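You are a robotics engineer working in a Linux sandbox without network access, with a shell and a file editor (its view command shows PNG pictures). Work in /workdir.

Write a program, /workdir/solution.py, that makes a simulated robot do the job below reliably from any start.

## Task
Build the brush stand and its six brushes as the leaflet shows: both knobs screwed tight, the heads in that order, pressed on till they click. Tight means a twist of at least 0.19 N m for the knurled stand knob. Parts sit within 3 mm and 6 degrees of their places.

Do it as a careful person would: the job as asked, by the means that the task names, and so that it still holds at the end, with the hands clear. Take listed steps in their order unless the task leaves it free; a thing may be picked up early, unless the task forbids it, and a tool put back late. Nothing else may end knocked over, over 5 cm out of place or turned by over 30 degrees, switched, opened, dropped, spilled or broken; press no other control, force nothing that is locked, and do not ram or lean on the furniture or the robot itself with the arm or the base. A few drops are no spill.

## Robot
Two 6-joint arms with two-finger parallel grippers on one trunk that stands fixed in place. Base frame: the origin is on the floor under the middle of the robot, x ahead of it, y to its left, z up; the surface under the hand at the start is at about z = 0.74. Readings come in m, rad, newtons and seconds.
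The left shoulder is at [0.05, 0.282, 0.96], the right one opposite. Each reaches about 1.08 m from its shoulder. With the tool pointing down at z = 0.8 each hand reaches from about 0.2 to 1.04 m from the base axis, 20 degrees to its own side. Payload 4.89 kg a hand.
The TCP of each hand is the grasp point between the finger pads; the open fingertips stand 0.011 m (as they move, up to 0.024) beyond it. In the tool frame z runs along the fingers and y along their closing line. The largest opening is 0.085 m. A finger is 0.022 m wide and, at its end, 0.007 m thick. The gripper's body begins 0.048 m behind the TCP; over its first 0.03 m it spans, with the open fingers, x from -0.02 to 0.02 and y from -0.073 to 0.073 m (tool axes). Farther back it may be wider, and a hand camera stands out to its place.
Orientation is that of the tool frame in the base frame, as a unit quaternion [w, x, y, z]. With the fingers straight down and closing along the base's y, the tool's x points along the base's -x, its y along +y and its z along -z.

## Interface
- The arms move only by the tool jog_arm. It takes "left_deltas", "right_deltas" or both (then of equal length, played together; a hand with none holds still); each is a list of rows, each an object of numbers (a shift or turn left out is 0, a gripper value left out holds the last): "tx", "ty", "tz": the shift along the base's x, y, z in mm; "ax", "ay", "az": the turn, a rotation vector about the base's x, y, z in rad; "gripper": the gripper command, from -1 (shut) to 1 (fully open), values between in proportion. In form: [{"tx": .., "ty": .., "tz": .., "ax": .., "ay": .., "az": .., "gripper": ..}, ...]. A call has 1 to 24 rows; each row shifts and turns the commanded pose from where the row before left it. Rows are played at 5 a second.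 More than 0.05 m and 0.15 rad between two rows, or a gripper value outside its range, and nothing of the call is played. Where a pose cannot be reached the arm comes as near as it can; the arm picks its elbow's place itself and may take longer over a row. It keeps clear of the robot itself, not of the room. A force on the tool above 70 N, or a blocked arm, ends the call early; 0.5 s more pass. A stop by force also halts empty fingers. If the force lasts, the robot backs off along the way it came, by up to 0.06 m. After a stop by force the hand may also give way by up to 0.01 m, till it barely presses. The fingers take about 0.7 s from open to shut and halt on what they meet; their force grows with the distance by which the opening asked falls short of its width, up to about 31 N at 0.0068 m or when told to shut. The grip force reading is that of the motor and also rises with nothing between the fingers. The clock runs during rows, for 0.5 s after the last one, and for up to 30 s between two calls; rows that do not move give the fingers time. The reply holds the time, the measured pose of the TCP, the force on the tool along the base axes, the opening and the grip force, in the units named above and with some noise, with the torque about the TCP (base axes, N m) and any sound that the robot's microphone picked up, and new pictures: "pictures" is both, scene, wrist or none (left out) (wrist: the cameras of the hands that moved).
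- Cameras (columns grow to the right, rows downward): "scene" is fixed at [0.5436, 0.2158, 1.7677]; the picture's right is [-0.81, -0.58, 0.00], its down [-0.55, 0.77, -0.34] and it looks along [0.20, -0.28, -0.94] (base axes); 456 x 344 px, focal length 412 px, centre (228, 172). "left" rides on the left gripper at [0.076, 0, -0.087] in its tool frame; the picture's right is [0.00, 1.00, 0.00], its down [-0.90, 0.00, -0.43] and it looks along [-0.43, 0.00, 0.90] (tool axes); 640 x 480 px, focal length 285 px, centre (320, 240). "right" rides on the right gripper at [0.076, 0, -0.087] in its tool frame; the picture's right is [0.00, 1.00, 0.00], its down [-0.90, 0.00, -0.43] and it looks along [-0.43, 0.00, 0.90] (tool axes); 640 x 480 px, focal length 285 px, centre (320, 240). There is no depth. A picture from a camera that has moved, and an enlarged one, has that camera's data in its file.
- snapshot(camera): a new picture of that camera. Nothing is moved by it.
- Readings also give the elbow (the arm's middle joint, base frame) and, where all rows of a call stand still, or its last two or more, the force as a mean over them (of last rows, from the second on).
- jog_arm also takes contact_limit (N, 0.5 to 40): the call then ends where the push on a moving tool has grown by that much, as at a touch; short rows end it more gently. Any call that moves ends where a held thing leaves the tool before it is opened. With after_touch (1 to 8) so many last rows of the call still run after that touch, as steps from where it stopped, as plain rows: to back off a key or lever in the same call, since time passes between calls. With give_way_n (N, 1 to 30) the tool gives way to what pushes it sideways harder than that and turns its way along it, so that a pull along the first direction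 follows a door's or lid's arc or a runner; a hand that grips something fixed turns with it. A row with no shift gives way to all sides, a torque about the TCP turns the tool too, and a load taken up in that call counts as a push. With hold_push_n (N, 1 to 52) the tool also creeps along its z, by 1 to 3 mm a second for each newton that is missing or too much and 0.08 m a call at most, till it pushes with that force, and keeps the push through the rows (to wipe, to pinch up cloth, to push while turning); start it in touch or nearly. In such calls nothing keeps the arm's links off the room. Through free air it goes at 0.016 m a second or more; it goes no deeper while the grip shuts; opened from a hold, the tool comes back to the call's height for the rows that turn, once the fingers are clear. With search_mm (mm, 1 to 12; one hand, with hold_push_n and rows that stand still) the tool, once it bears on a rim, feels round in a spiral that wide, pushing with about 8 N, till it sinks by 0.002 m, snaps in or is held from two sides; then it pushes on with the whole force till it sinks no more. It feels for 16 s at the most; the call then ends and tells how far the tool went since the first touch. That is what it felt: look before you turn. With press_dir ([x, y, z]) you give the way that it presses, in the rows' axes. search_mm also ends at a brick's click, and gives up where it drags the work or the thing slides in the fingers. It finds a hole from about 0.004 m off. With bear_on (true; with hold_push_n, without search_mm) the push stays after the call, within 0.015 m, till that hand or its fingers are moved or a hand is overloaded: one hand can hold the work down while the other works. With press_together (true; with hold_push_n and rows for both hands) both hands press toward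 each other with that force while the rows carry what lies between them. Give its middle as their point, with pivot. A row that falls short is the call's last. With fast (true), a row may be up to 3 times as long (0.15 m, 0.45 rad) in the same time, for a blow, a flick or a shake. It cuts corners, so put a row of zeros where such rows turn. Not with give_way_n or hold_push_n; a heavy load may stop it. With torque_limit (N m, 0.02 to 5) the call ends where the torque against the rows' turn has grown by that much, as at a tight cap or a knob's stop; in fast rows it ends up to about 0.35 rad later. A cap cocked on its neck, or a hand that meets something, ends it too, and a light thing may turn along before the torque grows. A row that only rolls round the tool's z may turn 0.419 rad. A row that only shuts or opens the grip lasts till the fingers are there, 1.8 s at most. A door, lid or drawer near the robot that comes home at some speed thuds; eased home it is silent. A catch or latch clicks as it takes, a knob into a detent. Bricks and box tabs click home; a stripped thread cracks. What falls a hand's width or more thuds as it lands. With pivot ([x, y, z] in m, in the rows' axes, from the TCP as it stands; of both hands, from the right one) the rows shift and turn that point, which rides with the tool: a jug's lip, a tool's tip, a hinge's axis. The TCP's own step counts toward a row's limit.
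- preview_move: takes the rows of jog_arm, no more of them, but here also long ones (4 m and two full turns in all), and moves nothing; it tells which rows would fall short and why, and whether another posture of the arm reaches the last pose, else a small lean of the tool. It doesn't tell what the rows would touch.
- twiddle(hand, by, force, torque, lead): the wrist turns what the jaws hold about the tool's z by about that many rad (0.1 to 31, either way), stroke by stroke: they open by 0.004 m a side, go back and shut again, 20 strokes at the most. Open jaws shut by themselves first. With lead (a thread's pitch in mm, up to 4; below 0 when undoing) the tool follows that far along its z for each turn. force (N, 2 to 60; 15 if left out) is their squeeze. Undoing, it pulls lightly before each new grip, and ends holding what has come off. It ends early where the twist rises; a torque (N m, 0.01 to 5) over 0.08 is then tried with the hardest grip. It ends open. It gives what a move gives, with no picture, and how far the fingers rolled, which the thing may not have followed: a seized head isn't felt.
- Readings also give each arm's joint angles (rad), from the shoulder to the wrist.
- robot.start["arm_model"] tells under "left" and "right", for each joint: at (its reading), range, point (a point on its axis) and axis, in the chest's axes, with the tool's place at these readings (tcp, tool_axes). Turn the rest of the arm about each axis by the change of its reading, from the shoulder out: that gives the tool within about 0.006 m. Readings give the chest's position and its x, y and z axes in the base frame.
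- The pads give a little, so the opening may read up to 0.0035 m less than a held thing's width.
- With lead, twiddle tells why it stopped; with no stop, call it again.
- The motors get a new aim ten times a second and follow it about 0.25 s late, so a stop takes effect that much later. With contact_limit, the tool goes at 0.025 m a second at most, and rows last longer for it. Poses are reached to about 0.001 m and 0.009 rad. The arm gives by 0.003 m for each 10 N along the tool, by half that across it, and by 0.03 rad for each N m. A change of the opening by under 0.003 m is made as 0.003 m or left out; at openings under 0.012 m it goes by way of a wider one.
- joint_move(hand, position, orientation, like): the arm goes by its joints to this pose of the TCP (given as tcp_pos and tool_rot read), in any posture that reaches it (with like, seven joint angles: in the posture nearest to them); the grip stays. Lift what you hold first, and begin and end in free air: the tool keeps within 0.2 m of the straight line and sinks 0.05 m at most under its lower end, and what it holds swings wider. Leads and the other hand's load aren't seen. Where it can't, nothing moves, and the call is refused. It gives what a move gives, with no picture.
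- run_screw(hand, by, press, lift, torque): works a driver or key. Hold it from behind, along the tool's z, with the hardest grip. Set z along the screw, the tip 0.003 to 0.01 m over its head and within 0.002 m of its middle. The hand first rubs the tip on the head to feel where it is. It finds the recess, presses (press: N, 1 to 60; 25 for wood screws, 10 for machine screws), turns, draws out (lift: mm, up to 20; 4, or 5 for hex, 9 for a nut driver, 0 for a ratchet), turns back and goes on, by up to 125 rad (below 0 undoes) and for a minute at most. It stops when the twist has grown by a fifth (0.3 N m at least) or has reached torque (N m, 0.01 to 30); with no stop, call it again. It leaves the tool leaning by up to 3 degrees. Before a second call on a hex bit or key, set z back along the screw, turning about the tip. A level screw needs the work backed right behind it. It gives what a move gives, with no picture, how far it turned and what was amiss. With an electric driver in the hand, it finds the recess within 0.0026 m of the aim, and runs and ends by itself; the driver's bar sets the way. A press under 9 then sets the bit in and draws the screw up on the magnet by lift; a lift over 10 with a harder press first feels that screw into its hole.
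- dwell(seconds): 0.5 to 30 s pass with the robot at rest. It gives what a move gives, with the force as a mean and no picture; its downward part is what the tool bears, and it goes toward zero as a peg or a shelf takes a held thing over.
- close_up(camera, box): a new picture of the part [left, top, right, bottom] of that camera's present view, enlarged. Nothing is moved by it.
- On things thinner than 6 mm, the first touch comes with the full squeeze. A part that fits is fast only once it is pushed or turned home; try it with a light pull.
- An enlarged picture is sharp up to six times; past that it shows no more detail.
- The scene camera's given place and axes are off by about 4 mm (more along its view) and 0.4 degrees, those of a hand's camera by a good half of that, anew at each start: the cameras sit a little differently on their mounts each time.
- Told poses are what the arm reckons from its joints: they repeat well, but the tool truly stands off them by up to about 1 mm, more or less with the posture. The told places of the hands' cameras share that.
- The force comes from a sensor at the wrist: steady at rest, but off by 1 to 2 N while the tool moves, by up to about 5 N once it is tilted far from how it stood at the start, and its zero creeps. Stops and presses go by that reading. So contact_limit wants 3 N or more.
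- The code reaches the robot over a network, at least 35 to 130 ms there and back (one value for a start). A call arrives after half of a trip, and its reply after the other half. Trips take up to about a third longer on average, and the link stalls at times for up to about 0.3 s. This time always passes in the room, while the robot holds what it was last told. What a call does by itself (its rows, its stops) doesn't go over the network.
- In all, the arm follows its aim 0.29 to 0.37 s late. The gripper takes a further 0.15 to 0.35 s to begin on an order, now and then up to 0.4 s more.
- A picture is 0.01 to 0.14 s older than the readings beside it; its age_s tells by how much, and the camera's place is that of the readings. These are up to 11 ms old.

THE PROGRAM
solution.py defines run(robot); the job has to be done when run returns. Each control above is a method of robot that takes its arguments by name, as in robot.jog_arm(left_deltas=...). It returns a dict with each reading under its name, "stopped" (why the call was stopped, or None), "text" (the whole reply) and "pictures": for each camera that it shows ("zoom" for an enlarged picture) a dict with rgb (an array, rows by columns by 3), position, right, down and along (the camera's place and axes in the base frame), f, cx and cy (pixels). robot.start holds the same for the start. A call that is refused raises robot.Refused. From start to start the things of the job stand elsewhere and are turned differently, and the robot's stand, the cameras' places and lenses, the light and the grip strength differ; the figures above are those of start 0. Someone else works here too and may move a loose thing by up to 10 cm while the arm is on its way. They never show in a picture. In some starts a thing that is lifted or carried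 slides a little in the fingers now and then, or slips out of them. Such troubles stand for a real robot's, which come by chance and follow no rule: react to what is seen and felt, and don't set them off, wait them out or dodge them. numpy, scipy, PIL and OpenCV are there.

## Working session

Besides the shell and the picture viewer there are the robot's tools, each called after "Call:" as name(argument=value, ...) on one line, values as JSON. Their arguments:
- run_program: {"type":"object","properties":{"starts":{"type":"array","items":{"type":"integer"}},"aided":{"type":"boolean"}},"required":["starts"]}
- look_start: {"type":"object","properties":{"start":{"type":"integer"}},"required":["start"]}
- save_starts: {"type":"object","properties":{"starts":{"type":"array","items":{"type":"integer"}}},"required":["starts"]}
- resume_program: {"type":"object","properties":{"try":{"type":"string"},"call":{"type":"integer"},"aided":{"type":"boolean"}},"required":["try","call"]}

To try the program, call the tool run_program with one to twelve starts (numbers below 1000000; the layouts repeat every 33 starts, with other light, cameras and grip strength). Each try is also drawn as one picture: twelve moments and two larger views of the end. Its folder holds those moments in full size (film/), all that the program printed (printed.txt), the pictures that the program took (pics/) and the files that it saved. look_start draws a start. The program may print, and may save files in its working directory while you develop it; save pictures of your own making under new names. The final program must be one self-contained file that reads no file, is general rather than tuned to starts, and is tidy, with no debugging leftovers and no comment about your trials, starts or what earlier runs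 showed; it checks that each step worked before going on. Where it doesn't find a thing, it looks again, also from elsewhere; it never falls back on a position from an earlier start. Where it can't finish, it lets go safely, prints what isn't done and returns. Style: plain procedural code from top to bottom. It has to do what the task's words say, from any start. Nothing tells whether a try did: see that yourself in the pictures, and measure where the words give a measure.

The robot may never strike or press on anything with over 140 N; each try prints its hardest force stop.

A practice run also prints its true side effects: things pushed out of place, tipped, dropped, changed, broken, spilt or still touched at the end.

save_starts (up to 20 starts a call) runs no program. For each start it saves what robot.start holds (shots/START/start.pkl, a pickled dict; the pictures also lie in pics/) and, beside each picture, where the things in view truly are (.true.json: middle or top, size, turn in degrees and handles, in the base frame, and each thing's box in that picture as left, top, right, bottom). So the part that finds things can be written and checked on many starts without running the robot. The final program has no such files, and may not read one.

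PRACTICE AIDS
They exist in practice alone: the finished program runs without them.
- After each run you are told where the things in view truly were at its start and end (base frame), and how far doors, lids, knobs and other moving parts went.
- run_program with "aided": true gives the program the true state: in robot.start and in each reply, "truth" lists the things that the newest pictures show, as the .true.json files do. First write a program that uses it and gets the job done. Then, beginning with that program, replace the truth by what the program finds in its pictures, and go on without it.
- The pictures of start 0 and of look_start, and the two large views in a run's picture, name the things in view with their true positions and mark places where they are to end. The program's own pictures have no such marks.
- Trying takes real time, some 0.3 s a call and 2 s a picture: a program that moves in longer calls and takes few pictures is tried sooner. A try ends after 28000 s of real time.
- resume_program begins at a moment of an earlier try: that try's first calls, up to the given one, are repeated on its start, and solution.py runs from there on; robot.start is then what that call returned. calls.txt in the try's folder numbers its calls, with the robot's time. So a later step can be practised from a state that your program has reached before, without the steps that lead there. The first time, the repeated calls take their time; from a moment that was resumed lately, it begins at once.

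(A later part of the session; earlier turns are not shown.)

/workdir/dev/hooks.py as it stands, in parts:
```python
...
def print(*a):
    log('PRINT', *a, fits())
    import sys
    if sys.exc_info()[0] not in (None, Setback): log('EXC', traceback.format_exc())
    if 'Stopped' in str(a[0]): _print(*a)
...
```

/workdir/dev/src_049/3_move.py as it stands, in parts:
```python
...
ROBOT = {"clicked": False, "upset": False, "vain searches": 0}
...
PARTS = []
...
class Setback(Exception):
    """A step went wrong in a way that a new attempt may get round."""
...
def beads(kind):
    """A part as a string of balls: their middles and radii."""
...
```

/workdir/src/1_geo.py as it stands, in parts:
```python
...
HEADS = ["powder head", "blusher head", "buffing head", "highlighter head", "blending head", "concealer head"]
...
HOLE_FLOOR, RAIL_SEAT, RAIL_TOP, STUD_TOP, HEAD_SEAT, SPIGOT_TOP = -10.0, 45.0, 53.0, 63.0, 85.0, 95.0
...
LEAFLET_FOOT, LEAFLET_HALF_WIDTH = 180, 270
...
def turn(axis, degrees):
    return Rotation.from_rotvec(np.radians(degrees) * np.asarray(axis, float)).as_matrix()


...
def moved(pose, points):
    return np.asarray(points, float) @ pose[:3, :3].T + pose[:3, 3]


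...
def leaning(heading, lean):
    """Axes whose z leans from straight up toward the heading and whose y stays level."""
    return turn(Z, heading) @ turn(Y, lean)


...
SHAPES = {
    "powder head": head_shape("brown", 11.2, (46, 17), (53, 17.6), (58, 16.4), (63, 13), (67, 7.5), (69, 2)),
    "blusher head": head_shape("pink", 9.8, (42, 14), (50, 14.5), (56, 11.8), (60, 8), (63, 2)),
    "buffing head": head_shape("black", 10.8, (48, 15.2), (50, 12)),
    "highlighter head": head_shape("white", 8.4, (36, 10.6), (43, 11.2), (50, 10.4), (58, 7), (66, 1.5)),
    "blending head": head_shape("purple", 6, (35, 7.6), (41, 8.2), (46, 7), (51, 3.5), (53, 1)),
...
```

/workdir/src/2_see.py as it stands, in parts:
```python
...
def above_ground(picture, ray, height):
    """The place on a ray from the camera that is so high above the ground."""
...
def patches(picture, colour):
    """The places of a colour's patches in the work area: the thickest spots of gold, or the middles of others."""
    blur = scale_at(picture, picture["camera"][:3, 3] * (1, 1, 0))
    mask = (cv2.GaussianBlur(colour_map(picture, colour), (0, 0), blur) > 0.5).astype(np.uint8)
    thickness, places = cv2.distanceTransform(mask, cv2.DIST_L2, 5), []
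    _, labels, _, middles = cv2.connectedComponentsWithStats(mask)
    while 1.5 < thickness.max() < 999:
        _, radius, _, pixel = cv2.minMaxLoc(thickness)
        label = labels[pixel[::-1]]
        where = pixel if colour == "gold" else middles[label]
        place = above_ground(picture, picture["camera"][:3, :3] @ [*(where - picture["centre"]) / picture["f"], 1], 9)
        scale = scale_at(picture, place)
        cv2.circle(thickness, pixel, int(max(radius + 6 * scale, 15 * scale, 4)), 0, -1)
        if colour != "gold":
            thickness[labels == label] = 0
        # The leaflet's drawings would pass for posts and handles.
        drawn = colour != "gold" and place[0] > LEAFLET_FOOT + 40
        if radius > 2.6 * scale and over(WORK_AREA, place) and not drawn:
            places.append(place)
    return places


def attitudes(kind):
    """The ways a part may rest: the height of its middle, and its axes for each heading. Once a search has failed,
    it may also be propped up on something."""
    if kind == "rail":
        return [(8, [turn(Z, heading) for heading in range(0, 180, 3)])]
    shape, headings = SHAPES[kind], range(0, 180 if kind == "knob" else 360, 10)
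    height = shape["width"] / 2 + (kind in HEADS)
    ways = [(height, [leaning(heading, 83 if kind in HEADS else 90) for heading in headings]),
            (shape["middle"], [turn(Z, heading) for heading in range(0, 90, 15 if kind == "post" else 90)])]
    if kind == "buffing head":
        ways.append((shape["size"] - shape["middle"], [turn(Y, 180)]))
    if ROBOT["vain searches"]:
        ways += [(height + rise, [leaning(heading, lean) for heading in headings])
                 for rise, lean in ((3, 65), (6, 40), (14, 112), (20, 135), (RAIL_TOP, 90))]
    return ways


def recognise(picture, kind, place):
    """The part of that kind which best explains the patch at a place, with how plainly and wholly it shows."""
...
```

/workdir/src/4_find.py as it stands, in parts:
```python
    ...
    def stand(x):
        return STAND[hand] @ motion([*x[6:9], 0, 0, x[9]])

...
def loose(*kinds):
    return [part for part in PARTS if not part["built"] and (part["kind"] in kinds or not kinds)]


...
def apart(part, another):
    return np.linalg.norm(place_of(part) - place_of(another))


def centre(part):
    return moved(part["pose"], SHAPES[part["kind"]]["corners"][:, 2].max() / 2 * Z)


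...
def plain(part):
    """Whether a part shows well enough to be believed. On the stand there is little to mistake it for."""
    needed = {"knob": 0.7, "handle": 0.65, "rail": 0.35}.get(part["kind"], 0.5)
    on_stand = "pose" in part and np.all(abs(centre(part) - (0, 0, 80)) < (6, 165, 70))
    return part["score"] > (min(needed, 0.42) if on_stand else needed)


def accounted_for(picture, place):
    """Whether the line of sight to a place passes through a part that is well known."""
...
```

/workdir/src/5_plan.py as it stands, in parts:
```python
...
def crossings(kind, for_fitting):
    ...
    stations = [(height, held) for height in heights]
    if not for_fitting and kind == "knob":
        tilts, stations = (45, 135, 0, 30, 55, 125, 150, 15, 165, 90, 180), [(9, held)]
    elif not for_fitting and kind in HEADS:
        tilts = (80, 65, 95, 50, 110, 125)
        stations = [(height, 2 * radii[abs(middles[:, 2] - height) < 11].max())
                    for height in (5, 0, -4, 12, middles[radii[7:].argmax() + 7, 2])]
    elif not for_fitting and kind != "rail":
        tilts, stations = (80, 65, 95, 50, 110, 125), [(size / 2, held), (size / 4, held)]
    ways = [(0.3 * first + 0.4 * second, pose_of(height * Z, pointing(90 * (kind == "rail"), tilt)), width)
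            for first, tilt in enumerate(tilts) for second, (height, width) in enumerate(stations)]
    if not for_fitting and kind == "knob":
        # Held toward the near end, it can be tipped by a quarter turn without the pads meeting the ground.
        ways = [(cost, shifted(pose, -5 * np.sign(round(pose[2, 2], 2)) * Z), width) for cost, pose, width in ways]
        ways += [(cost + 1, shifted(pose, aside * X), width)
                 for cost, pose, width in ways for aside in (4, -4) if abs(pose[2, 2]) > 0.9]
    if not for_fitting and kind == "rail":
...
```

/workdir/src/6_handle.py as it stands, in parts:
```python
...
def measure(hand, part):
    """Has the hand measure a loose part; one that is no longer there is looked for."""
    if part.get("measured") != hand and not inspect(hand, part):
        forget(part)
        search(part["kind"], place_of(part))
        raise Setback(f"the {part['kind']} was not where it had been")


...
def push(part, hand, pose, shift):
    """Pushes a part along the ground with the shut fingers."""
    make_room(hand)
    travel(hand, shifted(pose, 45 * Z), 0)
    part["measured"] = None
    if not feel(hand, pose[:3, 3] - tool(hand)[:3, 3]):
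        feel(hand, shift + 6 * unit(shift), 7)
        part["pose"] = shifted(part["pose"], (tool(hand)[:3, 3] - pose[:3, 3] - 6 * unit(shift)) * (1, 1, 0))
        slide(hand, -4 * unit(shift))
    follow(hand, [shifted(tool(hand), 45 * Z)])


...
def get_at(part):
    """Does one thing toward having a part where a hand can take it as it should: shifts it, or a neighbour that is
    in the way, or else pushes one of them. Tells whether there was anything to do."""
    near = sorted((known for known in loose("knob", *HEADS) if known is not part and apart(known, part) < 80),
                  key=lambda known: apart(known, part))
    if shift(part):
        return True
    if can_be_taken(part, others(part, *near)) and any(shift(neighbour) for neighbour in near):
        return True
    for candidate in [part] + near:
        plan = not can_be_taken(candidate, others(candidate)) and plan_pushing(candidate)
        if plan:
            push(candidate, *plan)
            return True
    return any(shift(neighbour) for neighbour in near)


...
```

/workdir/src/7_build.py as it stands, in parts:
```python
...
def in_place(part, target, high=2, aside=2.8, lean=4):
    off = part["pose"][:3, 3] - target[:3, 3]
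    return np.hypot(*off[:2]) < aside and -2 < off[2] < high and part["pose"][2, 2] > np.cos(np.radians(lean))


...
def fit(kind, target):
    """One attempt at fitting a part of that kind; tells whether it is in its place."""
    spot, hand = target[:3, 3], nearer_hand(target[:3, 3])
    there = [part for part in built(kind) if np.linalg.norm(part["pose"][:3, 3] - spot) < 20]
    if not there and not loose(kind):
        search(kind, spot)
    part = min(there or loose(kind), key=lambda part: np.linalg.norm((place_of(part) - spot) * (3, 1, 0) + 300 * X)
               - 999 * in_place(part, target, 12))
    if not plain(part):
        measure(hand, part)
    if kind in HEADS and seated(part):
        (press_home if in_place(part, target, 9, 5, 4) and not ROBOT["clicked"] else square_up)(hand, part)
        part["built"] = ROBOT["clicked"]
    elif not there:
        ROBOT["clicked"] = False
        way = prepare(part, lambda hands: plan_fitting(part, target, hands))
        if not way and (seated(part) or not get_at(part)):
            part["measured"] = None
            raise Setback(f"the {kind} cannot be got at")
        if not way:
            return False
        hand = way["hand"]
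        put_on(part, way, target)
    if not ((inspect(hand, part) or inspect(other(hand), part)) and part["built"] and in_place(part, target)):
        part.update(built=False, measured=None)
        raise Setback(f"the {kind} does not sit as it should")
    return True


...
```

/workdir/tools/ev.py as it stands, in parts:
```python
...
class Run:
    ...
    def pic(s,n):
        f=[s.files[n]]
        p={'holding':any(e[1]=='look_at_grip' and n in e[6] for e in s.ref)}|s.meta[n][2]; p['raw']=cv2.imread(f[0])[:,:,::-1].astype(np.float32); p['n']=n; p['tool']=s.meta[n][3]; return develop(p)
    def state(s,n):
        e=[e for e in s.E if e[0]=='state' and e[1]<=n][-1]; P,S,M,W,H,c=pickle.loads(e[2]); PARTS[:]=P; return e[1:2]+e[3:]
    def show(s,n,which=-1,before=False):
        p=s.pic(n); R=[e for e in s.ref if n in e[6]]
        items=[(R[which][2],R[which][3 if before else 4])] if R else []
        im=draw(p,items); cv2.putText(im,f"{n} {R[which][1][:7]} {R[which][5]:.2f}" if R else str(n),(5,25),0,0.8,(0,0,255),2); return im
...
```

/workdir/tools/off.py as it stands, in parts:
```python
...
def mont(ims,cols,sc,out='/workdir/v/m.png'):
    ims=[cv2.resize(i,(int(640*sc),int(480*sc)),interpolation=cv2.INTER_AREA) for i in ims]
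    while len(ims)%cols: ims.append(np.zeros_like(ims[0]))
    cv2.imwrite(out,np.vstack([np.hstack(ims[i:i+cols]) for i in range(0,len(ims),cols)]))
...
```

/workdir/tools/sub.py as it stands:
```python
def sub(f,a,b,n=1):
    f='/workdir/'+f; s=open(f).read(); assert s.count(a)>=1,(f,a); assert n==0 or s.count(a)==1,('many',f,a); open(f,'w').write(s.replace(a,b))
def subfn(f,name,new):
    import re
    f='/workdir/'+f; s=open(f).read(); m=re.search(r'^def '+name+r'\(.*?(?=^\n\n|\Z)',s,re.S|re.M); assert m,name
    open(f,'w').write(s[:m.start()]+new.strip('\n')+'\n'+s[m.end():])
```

```bash
cd /workdir; for d in runs/053_*; do echo "== $d"; grep "forced drop\|GAVE UP" $d/log.txt | cut -c1-150; done
```

```text
== runs/053_start1056
 109    123  PRINT forced drop post take 1 [  69. -251.   26.]
 181    220   PRINT forced drop post take 1 [  78. -252.   51.]
 267    378  PRINT forced drop rail take 1 [104.  -0.  35.]
 341    478  PRINT forced drop handle take 1 [-50. 250.  23.]
 400    575  PRINT forced drop handle travel 2 [-50. 310.  57.]
 453    658  PRINT forced drop handle travel 8 [  4. 102.  74.]
 641    872  PRINT forced drop handle take 0 [ 68. 310.  24.]
1415   1353 PRINT GAVE UP handle ['[206.5   2.4 -30.1] h-81 l101.6', '[208.6 -87.2 -32.8] h91 l88.6']
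== runs/053_start1057
 179    256  PRINT forced drop post take 0 [  70. -308.   25.]
 254    375  PRINT forced drop rail take 0 [105.  -0.  35.]
 311    476  PRINT forced drop handle take 1 [-49. 250.  24.]
 360    561  PRINT forced drop handle take 1 [-50. 310.  24.]
 409    647  PRINT forced drop handle travel 4 [  8. 201.  74.]
 621    801 PRINT GAVE UP handle ['[ 10. 310. -20.] h0 l0.0', '[ 70. 250. -20.] h0 l0.0', '[ 70. 310. -20.] h0 l0.0', '[ 12.4 253.1 -19.4] h70 l4.5']
== runs/053_start1058
 112    139  PRINT forced drop post take 0 [  70. -252.   25.]
 187    252  PRINT forced drop post travel 6 [   1. -154.   20.]
 256    372  PRINT forced drop rail take 1 [106.  -0.  35.]
 329    482  PRINT forced drop handle travel 1 [-50. 250.  58.]
 411    619  PRINT forced drop handle travel 1 [ 10. 250.  74.]
 464    702  PRINT forced drop handle take 1 [ 10. 310.  25.]
 517    785  PRINT forced drop handle take 0 [ 69. 250.  24.]
 572    868  PRINT forced drop handle travel 4 [ 54. 267.  74.]
== runs/053_start1059
 103    127  PRINT forced drop post take 0 [  70. -252.   25.]
 239    355  PRINT forced drop handle travel 2 [-51. 249.  59.]
 325    509  PRINT forced drop handle travel 6 [  6. 151.  74.]
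 376    665 PRINT GAVE UP handle ['[ 10. 310. -20.] h0 l0.0', '[ 70. 250. -20.] h0 l0.0', '[ 70. 310. -20.] h0 l0.0', '[ 20.  233.6 -12.5] h-150 l90.5
== runs/053_start1060
 149    192  PRINT forced drop post take 1 [  69. -251.   25.]
 233    316  PRINT forced drop post take 0 [  69. -307.   26.]
 317    454  PRINT forced drop handle take 1 [-50. 251.  24.]
 402    611  PRINT forced drop handle take 1 [ 10. 250.  25.]
 460    698  PRINT forced drop handle travel 0 [ 10. 310.  75.]
 518    787  PRINT forced drop handle travel 1 [ 71. 250.  55.]
== runs/053_start1061
 164    200  PRINT forced drop post take 0 [  69. -308.   26.]
 239    314  PRINT forced drop rail take 0 [105.  -0.  35.]
 997    800 PRINT GAVE UP rail []
== runs/053_start1062
 269    282  PRINT forced drop post take 1 [  69. -252.   25.]
 326    364    PRINT forced drop post travel 1 [  10. -155.   29.]
 390    476  PRINT forced drop rail travel 2 [105.   0.  87.]
 453    569  PRINT forced drop handle take 0 [-50. 250.  25.]
 539    719  PRINT forced drop handle take 1 [  9. 250.  23.]
 603    806  PRINT forced drop handle travel 4 [  9. 263.  74.]
 694    975  PRINT forced drop handle travel 0 [ 70. 251.  56.]
 752   1058  PRINT forced drop handle travel 3 [ 62. 288.  73.]
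== runs/053_start1063
 149    231  PRINT forced drop post travel 3 [  20. -198.   22.]
 229    363  PRINT forced drop rail take 0 [104.  -0.  35.]
 311    482  PRINT forced drop handle take 0 [-50. 250.  24.]
 453    722  PRINT forced drop handle travel 1 [ 70. 250.  56.]
 508    802  PRINT forced drop handle travel 2 [ 69. 309.  73.]
```

```bash
cd /workdir; echo 1061; awk '$1>=239' runs/053_start1061/log.txt | cut -c1-150 | head -42; echo 1057;  awk '$1>=409' runs/053_start1057/log.txt | cut -c1-170 | head -30
```

```text
1061
 239    314  PRINT forced drop rail take 0 [105.  -0.  35.]
 240    315 PRINT Setback: dropped 
 240    315 recover 
 244    322  inspect -> left rail False 0.02 [104.8  -0.3  35.2] yaw-5.5 z[15.3  0.2] 
 244    322  search rail [104.8  -0.3  39.2]
 263    324  search -> ['[105.4  -0.3 -15. ] yaw-14.9 z[-2.7 26.2]'] cpu5.6
 263    324 PRINT Setback: the rail was not where it had been 
 263    324 recover 
 263    324 fit rail y0 ======
 267    338  inspect -> left rail True 0.64 [103.1   0.2 -10.1] yaw-27.0 z[16.1  1.1] 
 267    338  plan_fitting -> ['left'] left cost1.1 tcp[ 0.  10.7 16.7] tilt40 held36.0 w50 
 271    347   inspect -> left post True 0.95 [ -0.3 155.8  -9.2] h-57 l0.3 
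 275    353   inspect -> left post True 0.87 [  -0.3 -154.6   -9.5] h-57 l0.6 
 275    353  sighted -> [-0.   0.1 45. ] yaw-0.6 z[0. 0.] 
 280    364  grasp -> 0.75[-0.1 -0.5  0. ]0.1 open36.1 tool[103.6  10.9   7.4] z[  0.7 -64.3 -76.6] y[99.9  3.2 -1.7] 
 282    366  grip  0.34[-0.1 -0.1  0.4]0.3 
 283    369  STOP jog_arm stopped in row 11 (left hand): the held thing left the tool; the commanded pose is now the measured one | 
 283    369 PRINT Setback: the left hand was stopped: stopped in row 11 (left hand): the held thing left the tool; the commanded pose is now the measu
 283    369 recover 
 287    378  inspect -> left rail False 0.11 [-0.8 -0.1 84. ] yaw1.3 z[0.8 2.2] 
 287    378  search rail [-0.8 -0.1 88. ]
 512    520 PRINT Setback: no rail was found 
 512    520 recover 
 512    520 fit rail y0 ======
 512    520  search rail [ 0.  0. 45.]
 750    659 PRINT Setback: no rail was found 
 750    659 recover 
 750    659 fit rail y0 ======
 750    659  search rail [ 0.  0. 45.]
 997    800 PRINT Setback: no rail was found 
 997    800 recover 
 997    800 fit rail y0 ======
 997    800  search rail [ 0.  0. 45.]
 997    800 PRINT Setback: no rail was found 
 997    800 recover 
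 997    800 fit rail y0 ======
 997    800  search rail [ 0.  0. 45.]
 997    800 PRINT Setback: no rail was found 
 997    800 recover 
 997    800 fit rail y0 ======
 997    800  search rail [ 0.  0. 45.]
 997    800 PRINT Setback: no rail was found 
1057
 409    647  PRINT forced drop handle travel 4 [  8. 201.  74.]
 410    648 PRINT Setback: dropped 
 410    648 recover 
 414    654  inspect -> left handle False 0.00 [  7.6 201.1  74.1] h14 l0.1 
 414    654  search handle [  7.7 201.1 129.1]
 433    664  search -> ['[ 10. 310. -20.] h0 l0.0', '[ 70. 250. -20.] h0 l0.0', '[ 70. 310. -20.] h0 l0.0', '[ 13.9 260.7 -19.4] h77 l4.4'] cpu3.0
 433    664 PRINT Setback: the handle was not where it had been 0.25[ 0.2  1.4 -6.7]1.9 0.26[ 3.8 -0.6  4.2]6.3 0.28[ 5.8  0.4 -2.3]6.3 0.27[ 0.7 -2.2 -4.8]3.5 0.22[4.9 3
 433    664 recover 
 433    664 fit handle y-22 ======
 438    675  inspect -> left handle False 0.26 [ 13.9 260.7 -19.4] h77 l4.4 
 438    675  search handle [ 14.8 264.8  35.4]
 461    687  search -> ['[ 10. 310. -20.] h0 l0.0', '[ 70. 250. -20.] h0 l0.0', '[ 70. 310. -20.] h0 l0.0', '[ 12.7 252.3 -19.5] h71 l4.1'] cpu3.7
 461    687 PRINT Setback: the handle was not where it had been 0.62[ 0.7 -2.2  6.4]5.7 0.25[-5.7 -4.3  1.5]6.1 0.23[-4.4  2.   8.1]4.4 0.27[12.7 -0.6 -8.9]15.9 0.26[ 0.7
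 461    687 recover 
 461    687 fit handle y-22 ======
 465    697  inspect -> left handle False 0.08 [ 12.7 252.3 -19.5] h71 l4.1 
 465    697  search handle [ 14.  256.   35.4]
 487    707  search -> ['[ 10. 310. -20.] h0 l0.0', '[ 70. 250. -20.] h0 l0.0', '[ 70. 310. -20.] h0 l0.0', '[ 12.6 253.  -19.5] h69 l4.3'] cpu3.2
 487    707 PRINT Setback: the handle was not where it had been 0.25[-0.3 -1.7 -3.6]1.4 0.25[ 1.1  1.1 -3.2]2.5 0.22[1.1 0.1 8.4]1.3 0.23[ 0.1 -0.4  4.4]0.7 0.30[-1.1  6.
 487    707 recover 
 487    707 fit handle y-22 ======
 491    717  inspect -> left handle False 0.00 [ 12.6 253.  -19.5] h69 l4.3 
 491    717  search handle [ 14.1 256.9  35.4]
 514    727  search -> ['[ 10. 310. -20.] h0 l0.0', '[ 70. 250. -20.] h0 l0.0', '[ 70. 310. -20.] h0 l0.0', '[ 12.8 253.4 -19.4] h71 l4.3'] cpu3.1
 514    727 PRINT Setback: the handle was not where it had been 0.27[-3.1 -0.1 -2.7]2.0 0.25[-3.1  2.8  0.3]1.0 0.29[ 0.3 -0.5 -2.8]4.1 0.32[ 1.5 -5.4 -4.6]0.9 0.25[ 4.8 
 514    727 recover 
 514    727 fit handle y-22 ======
 518    736  inspect -> left handle False 0.02 [ 12.8 253.4 -19.4] h71 l4.3 
 518    736  search handle [ 14.2 257.3  35.4]
 539    746  search -> ['[ 10. 310. -20.] h0 l0.0', '[ 70. 250. -20.] h0 l0.0', '[ 70. 310. -20.] h0 l0.0', '[ 12.6 252.8 -19.4] h70 l4.7'] 
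```

```bash
cd /workdir; echo 1059; awk '$1>=325' runs/053_start1059/log.txt | cut -c1-190 | head -24; echo 1056;  awk '$1>=453' runs/053_start1056/log.txt | grep "search\|PRINT\|=====" | cut -c1-230 | head -30
```

```text
1059
 325    509  PRINT forced drop handle travel 6 [  6. 151.  74.]
 326    510 PRINT Setback: dropped 
 326    510 recover 
 330    516  inspect -> left handle False 0.03 [  5.9 151.2  74. ] h-76 l0.2 
 330    516  search handle [  5.9 151.1 129. ]
 338    519  search -> ['[ 10. 310. -20.] h0 l0.0', '[ 70. 250. -20.] h0 l0.0', '[ 70. 310. -20.] h0 l0.0', '[ 20.9 234.1 -14.2] h-150 l89.0'] 
 338    519 PRINT Setback: the handle was not where it had been 0.66[-7.1 -3.9  3.4]4.8 0.32[ 1.6  3.3 -5.4]1.7 0.28[-1.9  1.1  0.4]1.0 0.32[-4.9  7.5 16.4]6.1 0.28[-6.7 -1.2 -3.5]5.9 0.23[-
 338    519 recover 
 338    519 fit handle y-22 ======
 338    519  plan_fitting -> ['left', 'right'] None 
 342    529  inspect -> left handle True 1.20 [ 20.3 233.8 -13. ] h-150 l90.1 
 342    529  plan_fitting -> ['left'] None 
 342    529  plan_fitting -> ['right'] None 
 342    529  get_at handle
 342    529   plan_shifting -> handle ['left', 'right'] None cpu3.5
 342    529   plan_shifting -> handle ['left'] None 
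 342    529   plan_shifting -> handle ['right'] None 
 342    529   plan_pushing -> handle None 
 342    529 PRINT Setback: the handle cannot be got at 0.69[-6.2 -1.1 -4.4]1.9 0.80[ 0.3  0.7 13. ]9.7 0.69[-1.2 -0.   1.2]2.2
 342    529 recover 
 342    529 fit handle y-22 ======
 342    529  plan_fitting -> ['left', 'right'] None 
 346    550  inspect -> left handle True 1.14 [ 20.1 233.7 -12.7] h-149 l90.3 
 346    550  plan_fitting -> ['left'] None 
1056
 453    658  PRINT forced drop handle travel 8 [  4. 102.  74.]
 454    660 PRINT Setback: dropped 
 458    665  search handle [  3.9 101.5 128.8]
 472    668  search -> ['[ 10. 310. -20.] h0 l0.0', '[ 70. 250. -20.] h0 l0.0', '[ 70. 310. -20.] h0 l0.0', '[37.  75.1  1.3] h80 l94.8'] 
 472    668 PRINT Setback: the handle was not where it had been 0.79[-8.  -2.4 14.8]5.3 0.32[-8.   0.8 12.8]4.0 0.32[ 0.4 -1.7  5.1]4.3 0.32[-4.6  8.5  3. ]2.1 0.42[ 4.7 -0.4 -4.4]20.1 0.35[-10.3   2.4  10.8]4.9 0.34[-5.   4.7  5.
 472    668 fit handle y-22 ======
 476    681  search handle [ 46.8 129.   -3.3]
 504    691  search -> ['[ 10. 310. -20.] h0 l0.0', '[ 70. 250. -20.] h0 l0.0', '[ 70. 310. -20.] h0 l0.0', '[  1.4 125.2   0. ] h-0 l3.7'] cpu4.5
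 504    691 PRINT Setback: the handle was not where it had been 0.01[-6.   1.3 -1.3]4.3 0.61[-7.8 -1.4 17.7]9.8 0.25[ 4.  -0.4 -2.6]3.1 0.26[-0.1  0.5  0.9]1.1 0.28[ 2.6 -5.9 -3.2]1.3 0.25[ 6.5 -1.9 -4.2]3.7 0.19[ 1.4 -9.4 -2.6]5.
 504    691 fit handle y-22 ======
 508    702  search handle [  4.9 125.2  54.9]
 535    712  search -> ['[ 10. 310. -20.] h0 l0.0', '[ 70. 250. -20.] h0 l0.0', '[ 70. 310. -20.] h0 l0.0', '[-0.6 77.5  0.1] h176 l3.4'] cpu3.7
 535    712 PRINT Setback: the handle was not where it had been 0.68[-3.3  4.7  9.7]2.9 0.37[ 5.7 -0.9 -0.8]5.8 0.24[-11.9   1.3  13.5]13.8 0.35[-11.7   2.8  12.4]4.5 0.20[-1.7  1.9  1.3]2.9 0.47[ 3.9 -2.6 13.1]3.7 0.32[-1.4 -2.3 
 535    712 fit handle y-22 ======
 540    728  search handle [-3.8 77.8 55. ]
 551    736  search -> ['[ 10. 310. -20.] h0 l0.0', '[ 70. 250. -20.] h0 l0.0', '[ 70. 310. -20.] h0 l0.0', '[ 49.7  84.6 -12.9] h83 l90.2'] 
 551    736 PRINT Setback: the handle was not where it had been 0.64[-4.  -1.7  9.2]7.8 0.28[0.4 1.2 0.3]3.0 0.33[ 0.4 -4.8  6.6]5.0 0.25[6.5 3.2 3.1]10.8 0.30[ 0.1  1.4 -3.4]2.0 0.19[0.9 0.1 3.2]5.2 0.58[-3.2  3.1 23. ]2.7
 551    736 fit handle y-22 ======
 579    787 fit handle y22 ======
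 584    799  search handle [ 56.6 139.2 -13.2]
 601    803  search -> ['[ 70. 250. -20.] h0 l0.0', '[ 70. 310. -20.] h0 l0.0', '[219.1 -55.9 -32.7] h-92 l88.4'] 
 601    803 PRINT Setback: the handle was not where it had been 0.14[-1.5  3.5 -0.5]6.3 0.07[ 0.5  2.7 -2.1]1.7 0.79[  5.1   6.  -10.4]12.8 0.35[-5.8  1.2  9.2]2.9 0.31[0.5 0.  2.7]2.4 0.49[ 3.5  0.9 -5.5]12.1 0.35[-16.6   2.6  16
 601    803 fit handle y22 ======
 631    854 fit handle y66 ======
 641    872  PRINT forced drop handle take 0 [ 68. 310.  24.]
 642    873 PRINT Setback: dropped 
 646    878  search handle [ 68.7 310.   78.9]
 663    882  search -> ['[219.1 -55.9 -32.7] h-92 l88.4', '[ 69.1 310.2 -20. ] h-42 l0.1'] 
 663    882 PRINT Setback: the handle was not where it had been 0.44[16.2  0.7  6.2]12.6 0.54[ 1.3 -2.7  2.4]4.8 0.16[-15.1   7.5   1.3]12.2 0.37[-9.1  9.9 11.5]1.9 0.54[-4.   5.6  4.3]10.7 0.32[-10.5  10.9  13.4]8.1 0.34[-11.1  1
 663    882 fit handle y66 ======
```

```bash
cd /workdir; cat > /tmp/sv.py <<'E'
exec(open('/workdir/tools/ev.py').read().split("if __name__")[0])
ims=[]
for run,lo,hi in (('053_start1057',434,438),('053_start1059',339,342),('053_start1056',455,458),('053_start1061',284,287)):
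    r=Run(run)
    ims+=[r.show(n) for n in sorted(r.meta) if lo<=n<=hi][:2]
mont(ims,4,0.7)
E
python3 /tmp/sv.py
```

```text
(no output)
```

View /workdir/v/m.png

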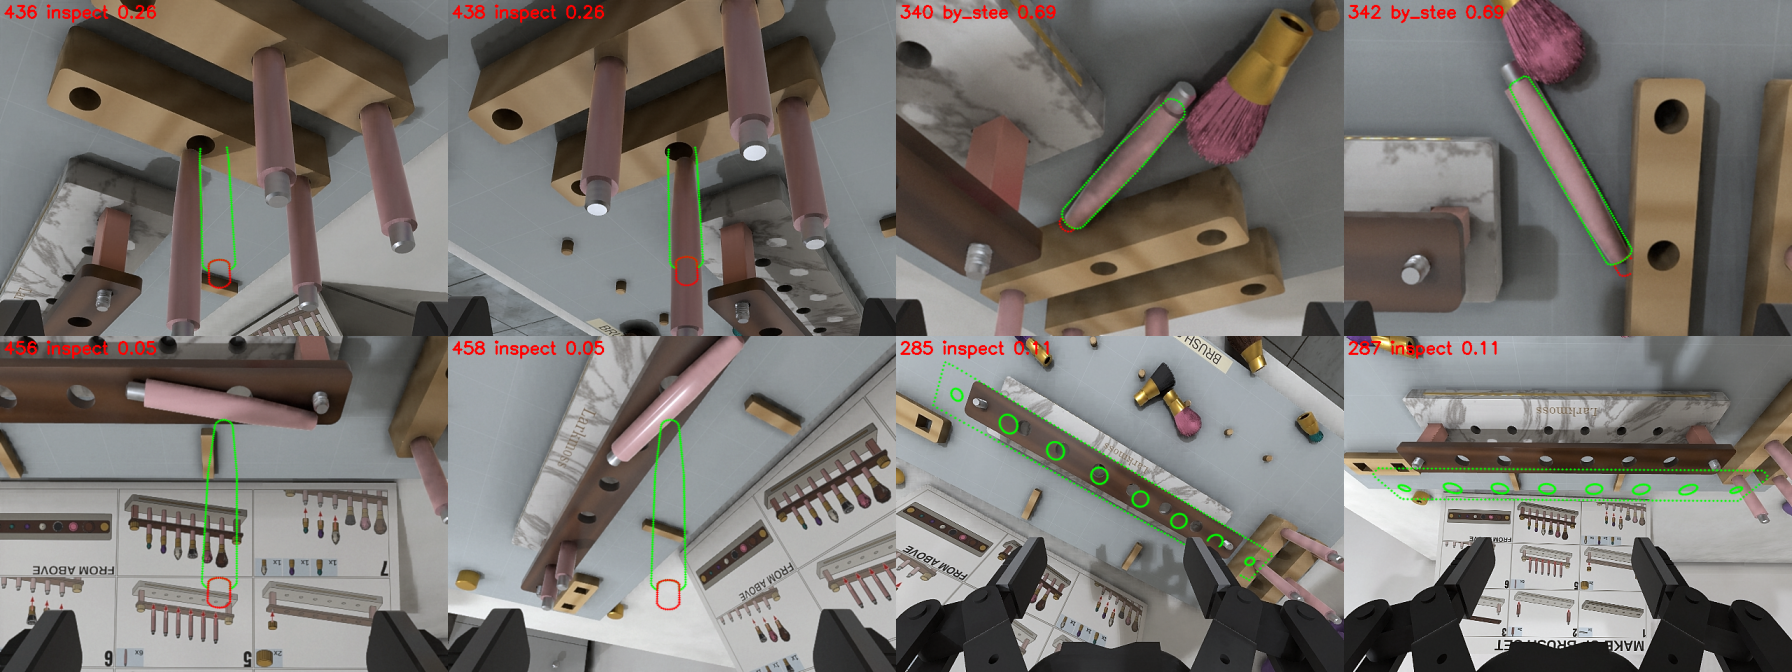

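```bash
cd /workdir; cp -r src dev/src_053; cat > /tmp/e.py <<'E'
exec(open('/workdir/tools/sub.py').read())
subfn('src/2_see.py','attitudes','''def attitudes(kind):
    """The ways a part may rest: the height of its middle, and its axes for each heading. A long part may have fallen
    onto a rack or the stand. Once a search has failed, any part may be propped up on something."""
    if kind == "rail":
        return [(8 + rise, [turn(Z, heading) for heading in range(0, 180, 3)]) for rise in (0, 41, 61)]
    shape, headings = SHAPES[kind], range(0, 180 if kind == "knob" else 360, 10)
    height = shape["width"] / 2 + (kind in HEADS)
    ways = [(height, [leaning(heading, 83 if kind in HEADS else 90) for heading in headings]),
            (shape["middle"], [turn(Z, heading) for heading in range(0, 90, 15 if kind == "post" else 90)])]
    if kind == "buffing head":
        ways.append((shape["size"] - shape["middle"], [turn(Y, 180)]))
    if kind in ("post", "handle"):
        ways += [(level + rise, choices) for level, choices in ways for rise in (15, 32, 53, 73)]
    if ROBOT["vain searches"]:
        ways += [(height + rise, [leaning(heading, lean) for heading in headings])
                 for rise, lean in ((3, 65), (6, 40), (14, 112), (20, 135), (RAIL_TOP, 90))]
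    return ways
''')
sub('src/2_see.py','place[0] > LEAFLET_FOOT + 40','place[0] > LEAFLET_FOOT')
sub('src/5_plan.py','[(size / 2, held), (size / 4, held)]','[(share * size, held) for share in (0.5, 0.25, 0.7)]')
sub('src/4_find.py','''def centre(part):''','''def closest(part, another):
    """The least distance between two parts' axes."""
    ours, theirs = (moved(one["pose"], beads(one["kind"])[0]) for one in (part, another))
    return np.linalg.norm(ours[:, None] - theirs, axis=2).min()


def centre(part):''')
sub('src/6_handle.py','''    near = sorted((known for known in loose("knob", *HEADS) if known is not part and apart(known, part) < 80),
                  key=lambda known: apart(known, part))''','''    near = sorted((known for known in loose("knob", *HEADS) if known is not part and closest(known, part) < 65),
                  key=lambda known: closest(known, part))''')
sub('src/7_build.py','''               - 999 * in_place(part, target, 12))
    if not plain(part):
        measure(hand, part)
''','''               - 999 * in_place(part, target, 12) + 500 * part.get("blocked", 0))
    if not plain(part) or not there and in_place(part, target, 15, 12, 20):
        measure(hand, part)
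''')
sub('src/7_build.py','''        part["built"] = ROBOT["clicked"]
    elif not there:''','''        part["built"] = ROBOT["clicked"]
    elif kind != "knob" and in_place(part, target):
        part["built"] = True
    elif not there:''')
sub('src/7_build.py','''            part["measured"] = None
            raise Setback(f"the {kind} cannot be got at")''','''            part.update(measured=None, blocked=part.get("blocked", 0) + 1)
            raise Setback(f"the {kind} cannot be got at")''')
E
python3 /tmp/e.py
cat > /tmp/rc.py <<'E'
exec(open('/workdir/tools/ev.py').read().split("if __name__")[0])
import time
for run,kind,lo,hi,truth in (('053_start1057','handle',415,433,(9,242,62)),('053_start1056','handle',459,472,(-6,104,60)),('053_start1059','handle',331,338,(-25,207,-13)),('053_start1061','rail',288,310,(0,0,49))):
    r=Run(run); r.state(lo); print(run,truth)
    PARTS[:]=[p for p in PARTS if p['built'] or p['kind']!=kind or kind=='handle' and (p['pose'][0,3]>60 or p['pose'][1,3]>300)]
    for n in sorted(r.meta):
        if lo<=n<=hi:
            p=r.pic(n)
            if p['f']<290: 
                places=[q for q in patches(p,SHAPES[kind]['colours'][0]) if not accounted_for(p,q)]; print(n,'wide',len(places)); continue
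            c=p['camera']; ray=c[:3,:3]@[*(np.array([320,240])-p['centre'])/p['f'],1]; place=above_ground(p,ray,9)
            place=min(patches(p,SHAPES[kind]['colours'][0]) or [place],key=lambda q:np.linalg.norm(q-place))
            t=time.time(); q=recognise(p,kind,place)
            if q['score']>0.3: print('  ',n,place.round(),f"{q['score']:.2f}",plain(q),centre(q).round(),q['pose'][:3,2].round(2),f"{time.time()-t:.1f}s")
E
python3 /tmp/rc.py
```

```text
053_start1057 (9, 242, 62)
416 wide 9
427 wide 3
   428 [ 25. 331. -11.] 0.89 True [ 12. 254.  48.] [0.01 0.03 1.  ] 0.8s
053_start1056 (-6, 104, 60)
460 wide 7
   461 [ 45. 103. -11.] 1.29 True [  1. 102.  60.] [-0.21 -0.98  0.02] 0.6s
   462 [  1. 142.   9.] 1.30 True [  0. 102.  62.] [-0.22 -0.97  0.05] 0.9s
   464 [  23. -147.    9.] 0.60 False [ -7. -99.  52.] [-0.01  0.01  1.  ] 0.9s
   465 [214.  19. -29.] 0.52 False [214.  51. -16.] [-0.19 -0.98 -0.  ] 0.7s
   466 [220.  43. -29.] 0.46 False [210.  73.  -9.] [ 0.37  0.92 -0.14] 0.7s
   468 [200.   5. -29.] 0.31 False [188.   0.   1.] [ 0.03  1.   -0.03] 0.5s
   469 [ 24. -78.   9.] 0.58 False [ -7. -57.  52.] [-0.01  0.01  1.  ] 0.8s
   470 [  24. -146.    9.] 0.60 False [ -7. -99.  52.] [-0.01  0.02  1.  ] 0.8s
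   471 [  21. -116.    9.] 0.59 False [ -7. -58.  52.] [-0.01  0.02  1.  ] 0.8s
053_start1059 (-25, 207, -13)
332 wide 6
   333 [-28. 205. -11.] 1.22 True [-24. 208. -13.] [-0.86 -0.51  0.02] 0.8s
   335 [ -3. -63.   9.] 0.58 False [ -7. -54.  52.] [-0.  0.  1.] 0.9s
   337 [ -4. 154.   9.] 0.34 False [ -0. 122.  22.] [-0.33  0.94  0.02] 0.7s
   338 [ -3. -62.   9.] 0.43 False [ -7. -54.  52.] [-0.01 -0.    1.  ] 0.8s
053_start1061 (0, 0, 49)
289 wide 8
290 wide 6
291 wide 10
   292 [22. -0.  9.] 0.61 True [ 0. -0. 49.] [ 0.01 -0.    1.  ] 0.8s
293 wide 8
   294 [22.  0.  9.] 0.63 True [ 0. -0. 49.] [ 0.01 -0.    1.  ] 0.7s
   295 [ 90.  87. -11.] 0.53 True [ 0. 44. 49.] [ 0.   -0.04  1.  ] 0.7s
   296 [22.  0.  9.] 0.62 True [ 0. -0. 49.] [ 0.01 -0.    1.  ] 0.7s
   297 [22. -1.  9.] 0.62 True [ 0.  0. 49.] [0.01 0.   1.  ] 0.7s
   298 [ 88.  88. -11.] 0.45 True [ 0. 88. 49.] [ 0.01 -0.02  1.  ] 0.7s
   299 [22. -2.  9.] 0.49 True [ 0. -0. 49.] [ 0.01 -0.    1.  ] 0.7s
   300 [22.  0.  9.] 0.58 True [ 0.  0. 49.] [ 0.01 -0.    1.  ] 0.7s
   301 [22.  1.  9.] 0.66 True [ 0. -0. 49.] [ 0.01 -0.    1.  ] 0.7s
303 wide 3
304 wide 4
   306 [ 93.  87. -11.] 0.35 False [ 1. -0. 49.] [-0.03 -0.    1.  ] 0.7s
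   307 [ 94.  86. -11.] 0.35 False [ 1.  0. 49.] [-0.03 -0.    1.  ] 0.7s
   308 [ 11. -23.   9.] 0.30 False [  1. -44.  48.] [-0.01  0.01  1.  ] 0.7s
   309 [ 11. -23.   9.] 0.31 False [  1. -44.  48.] [-0.02  0.02  1.  ] 0.7s
   310 [ 91.  87. -11.] 0.34 False [ 1. -0. 49.] [-0.  0.  1.] 0.7s
```

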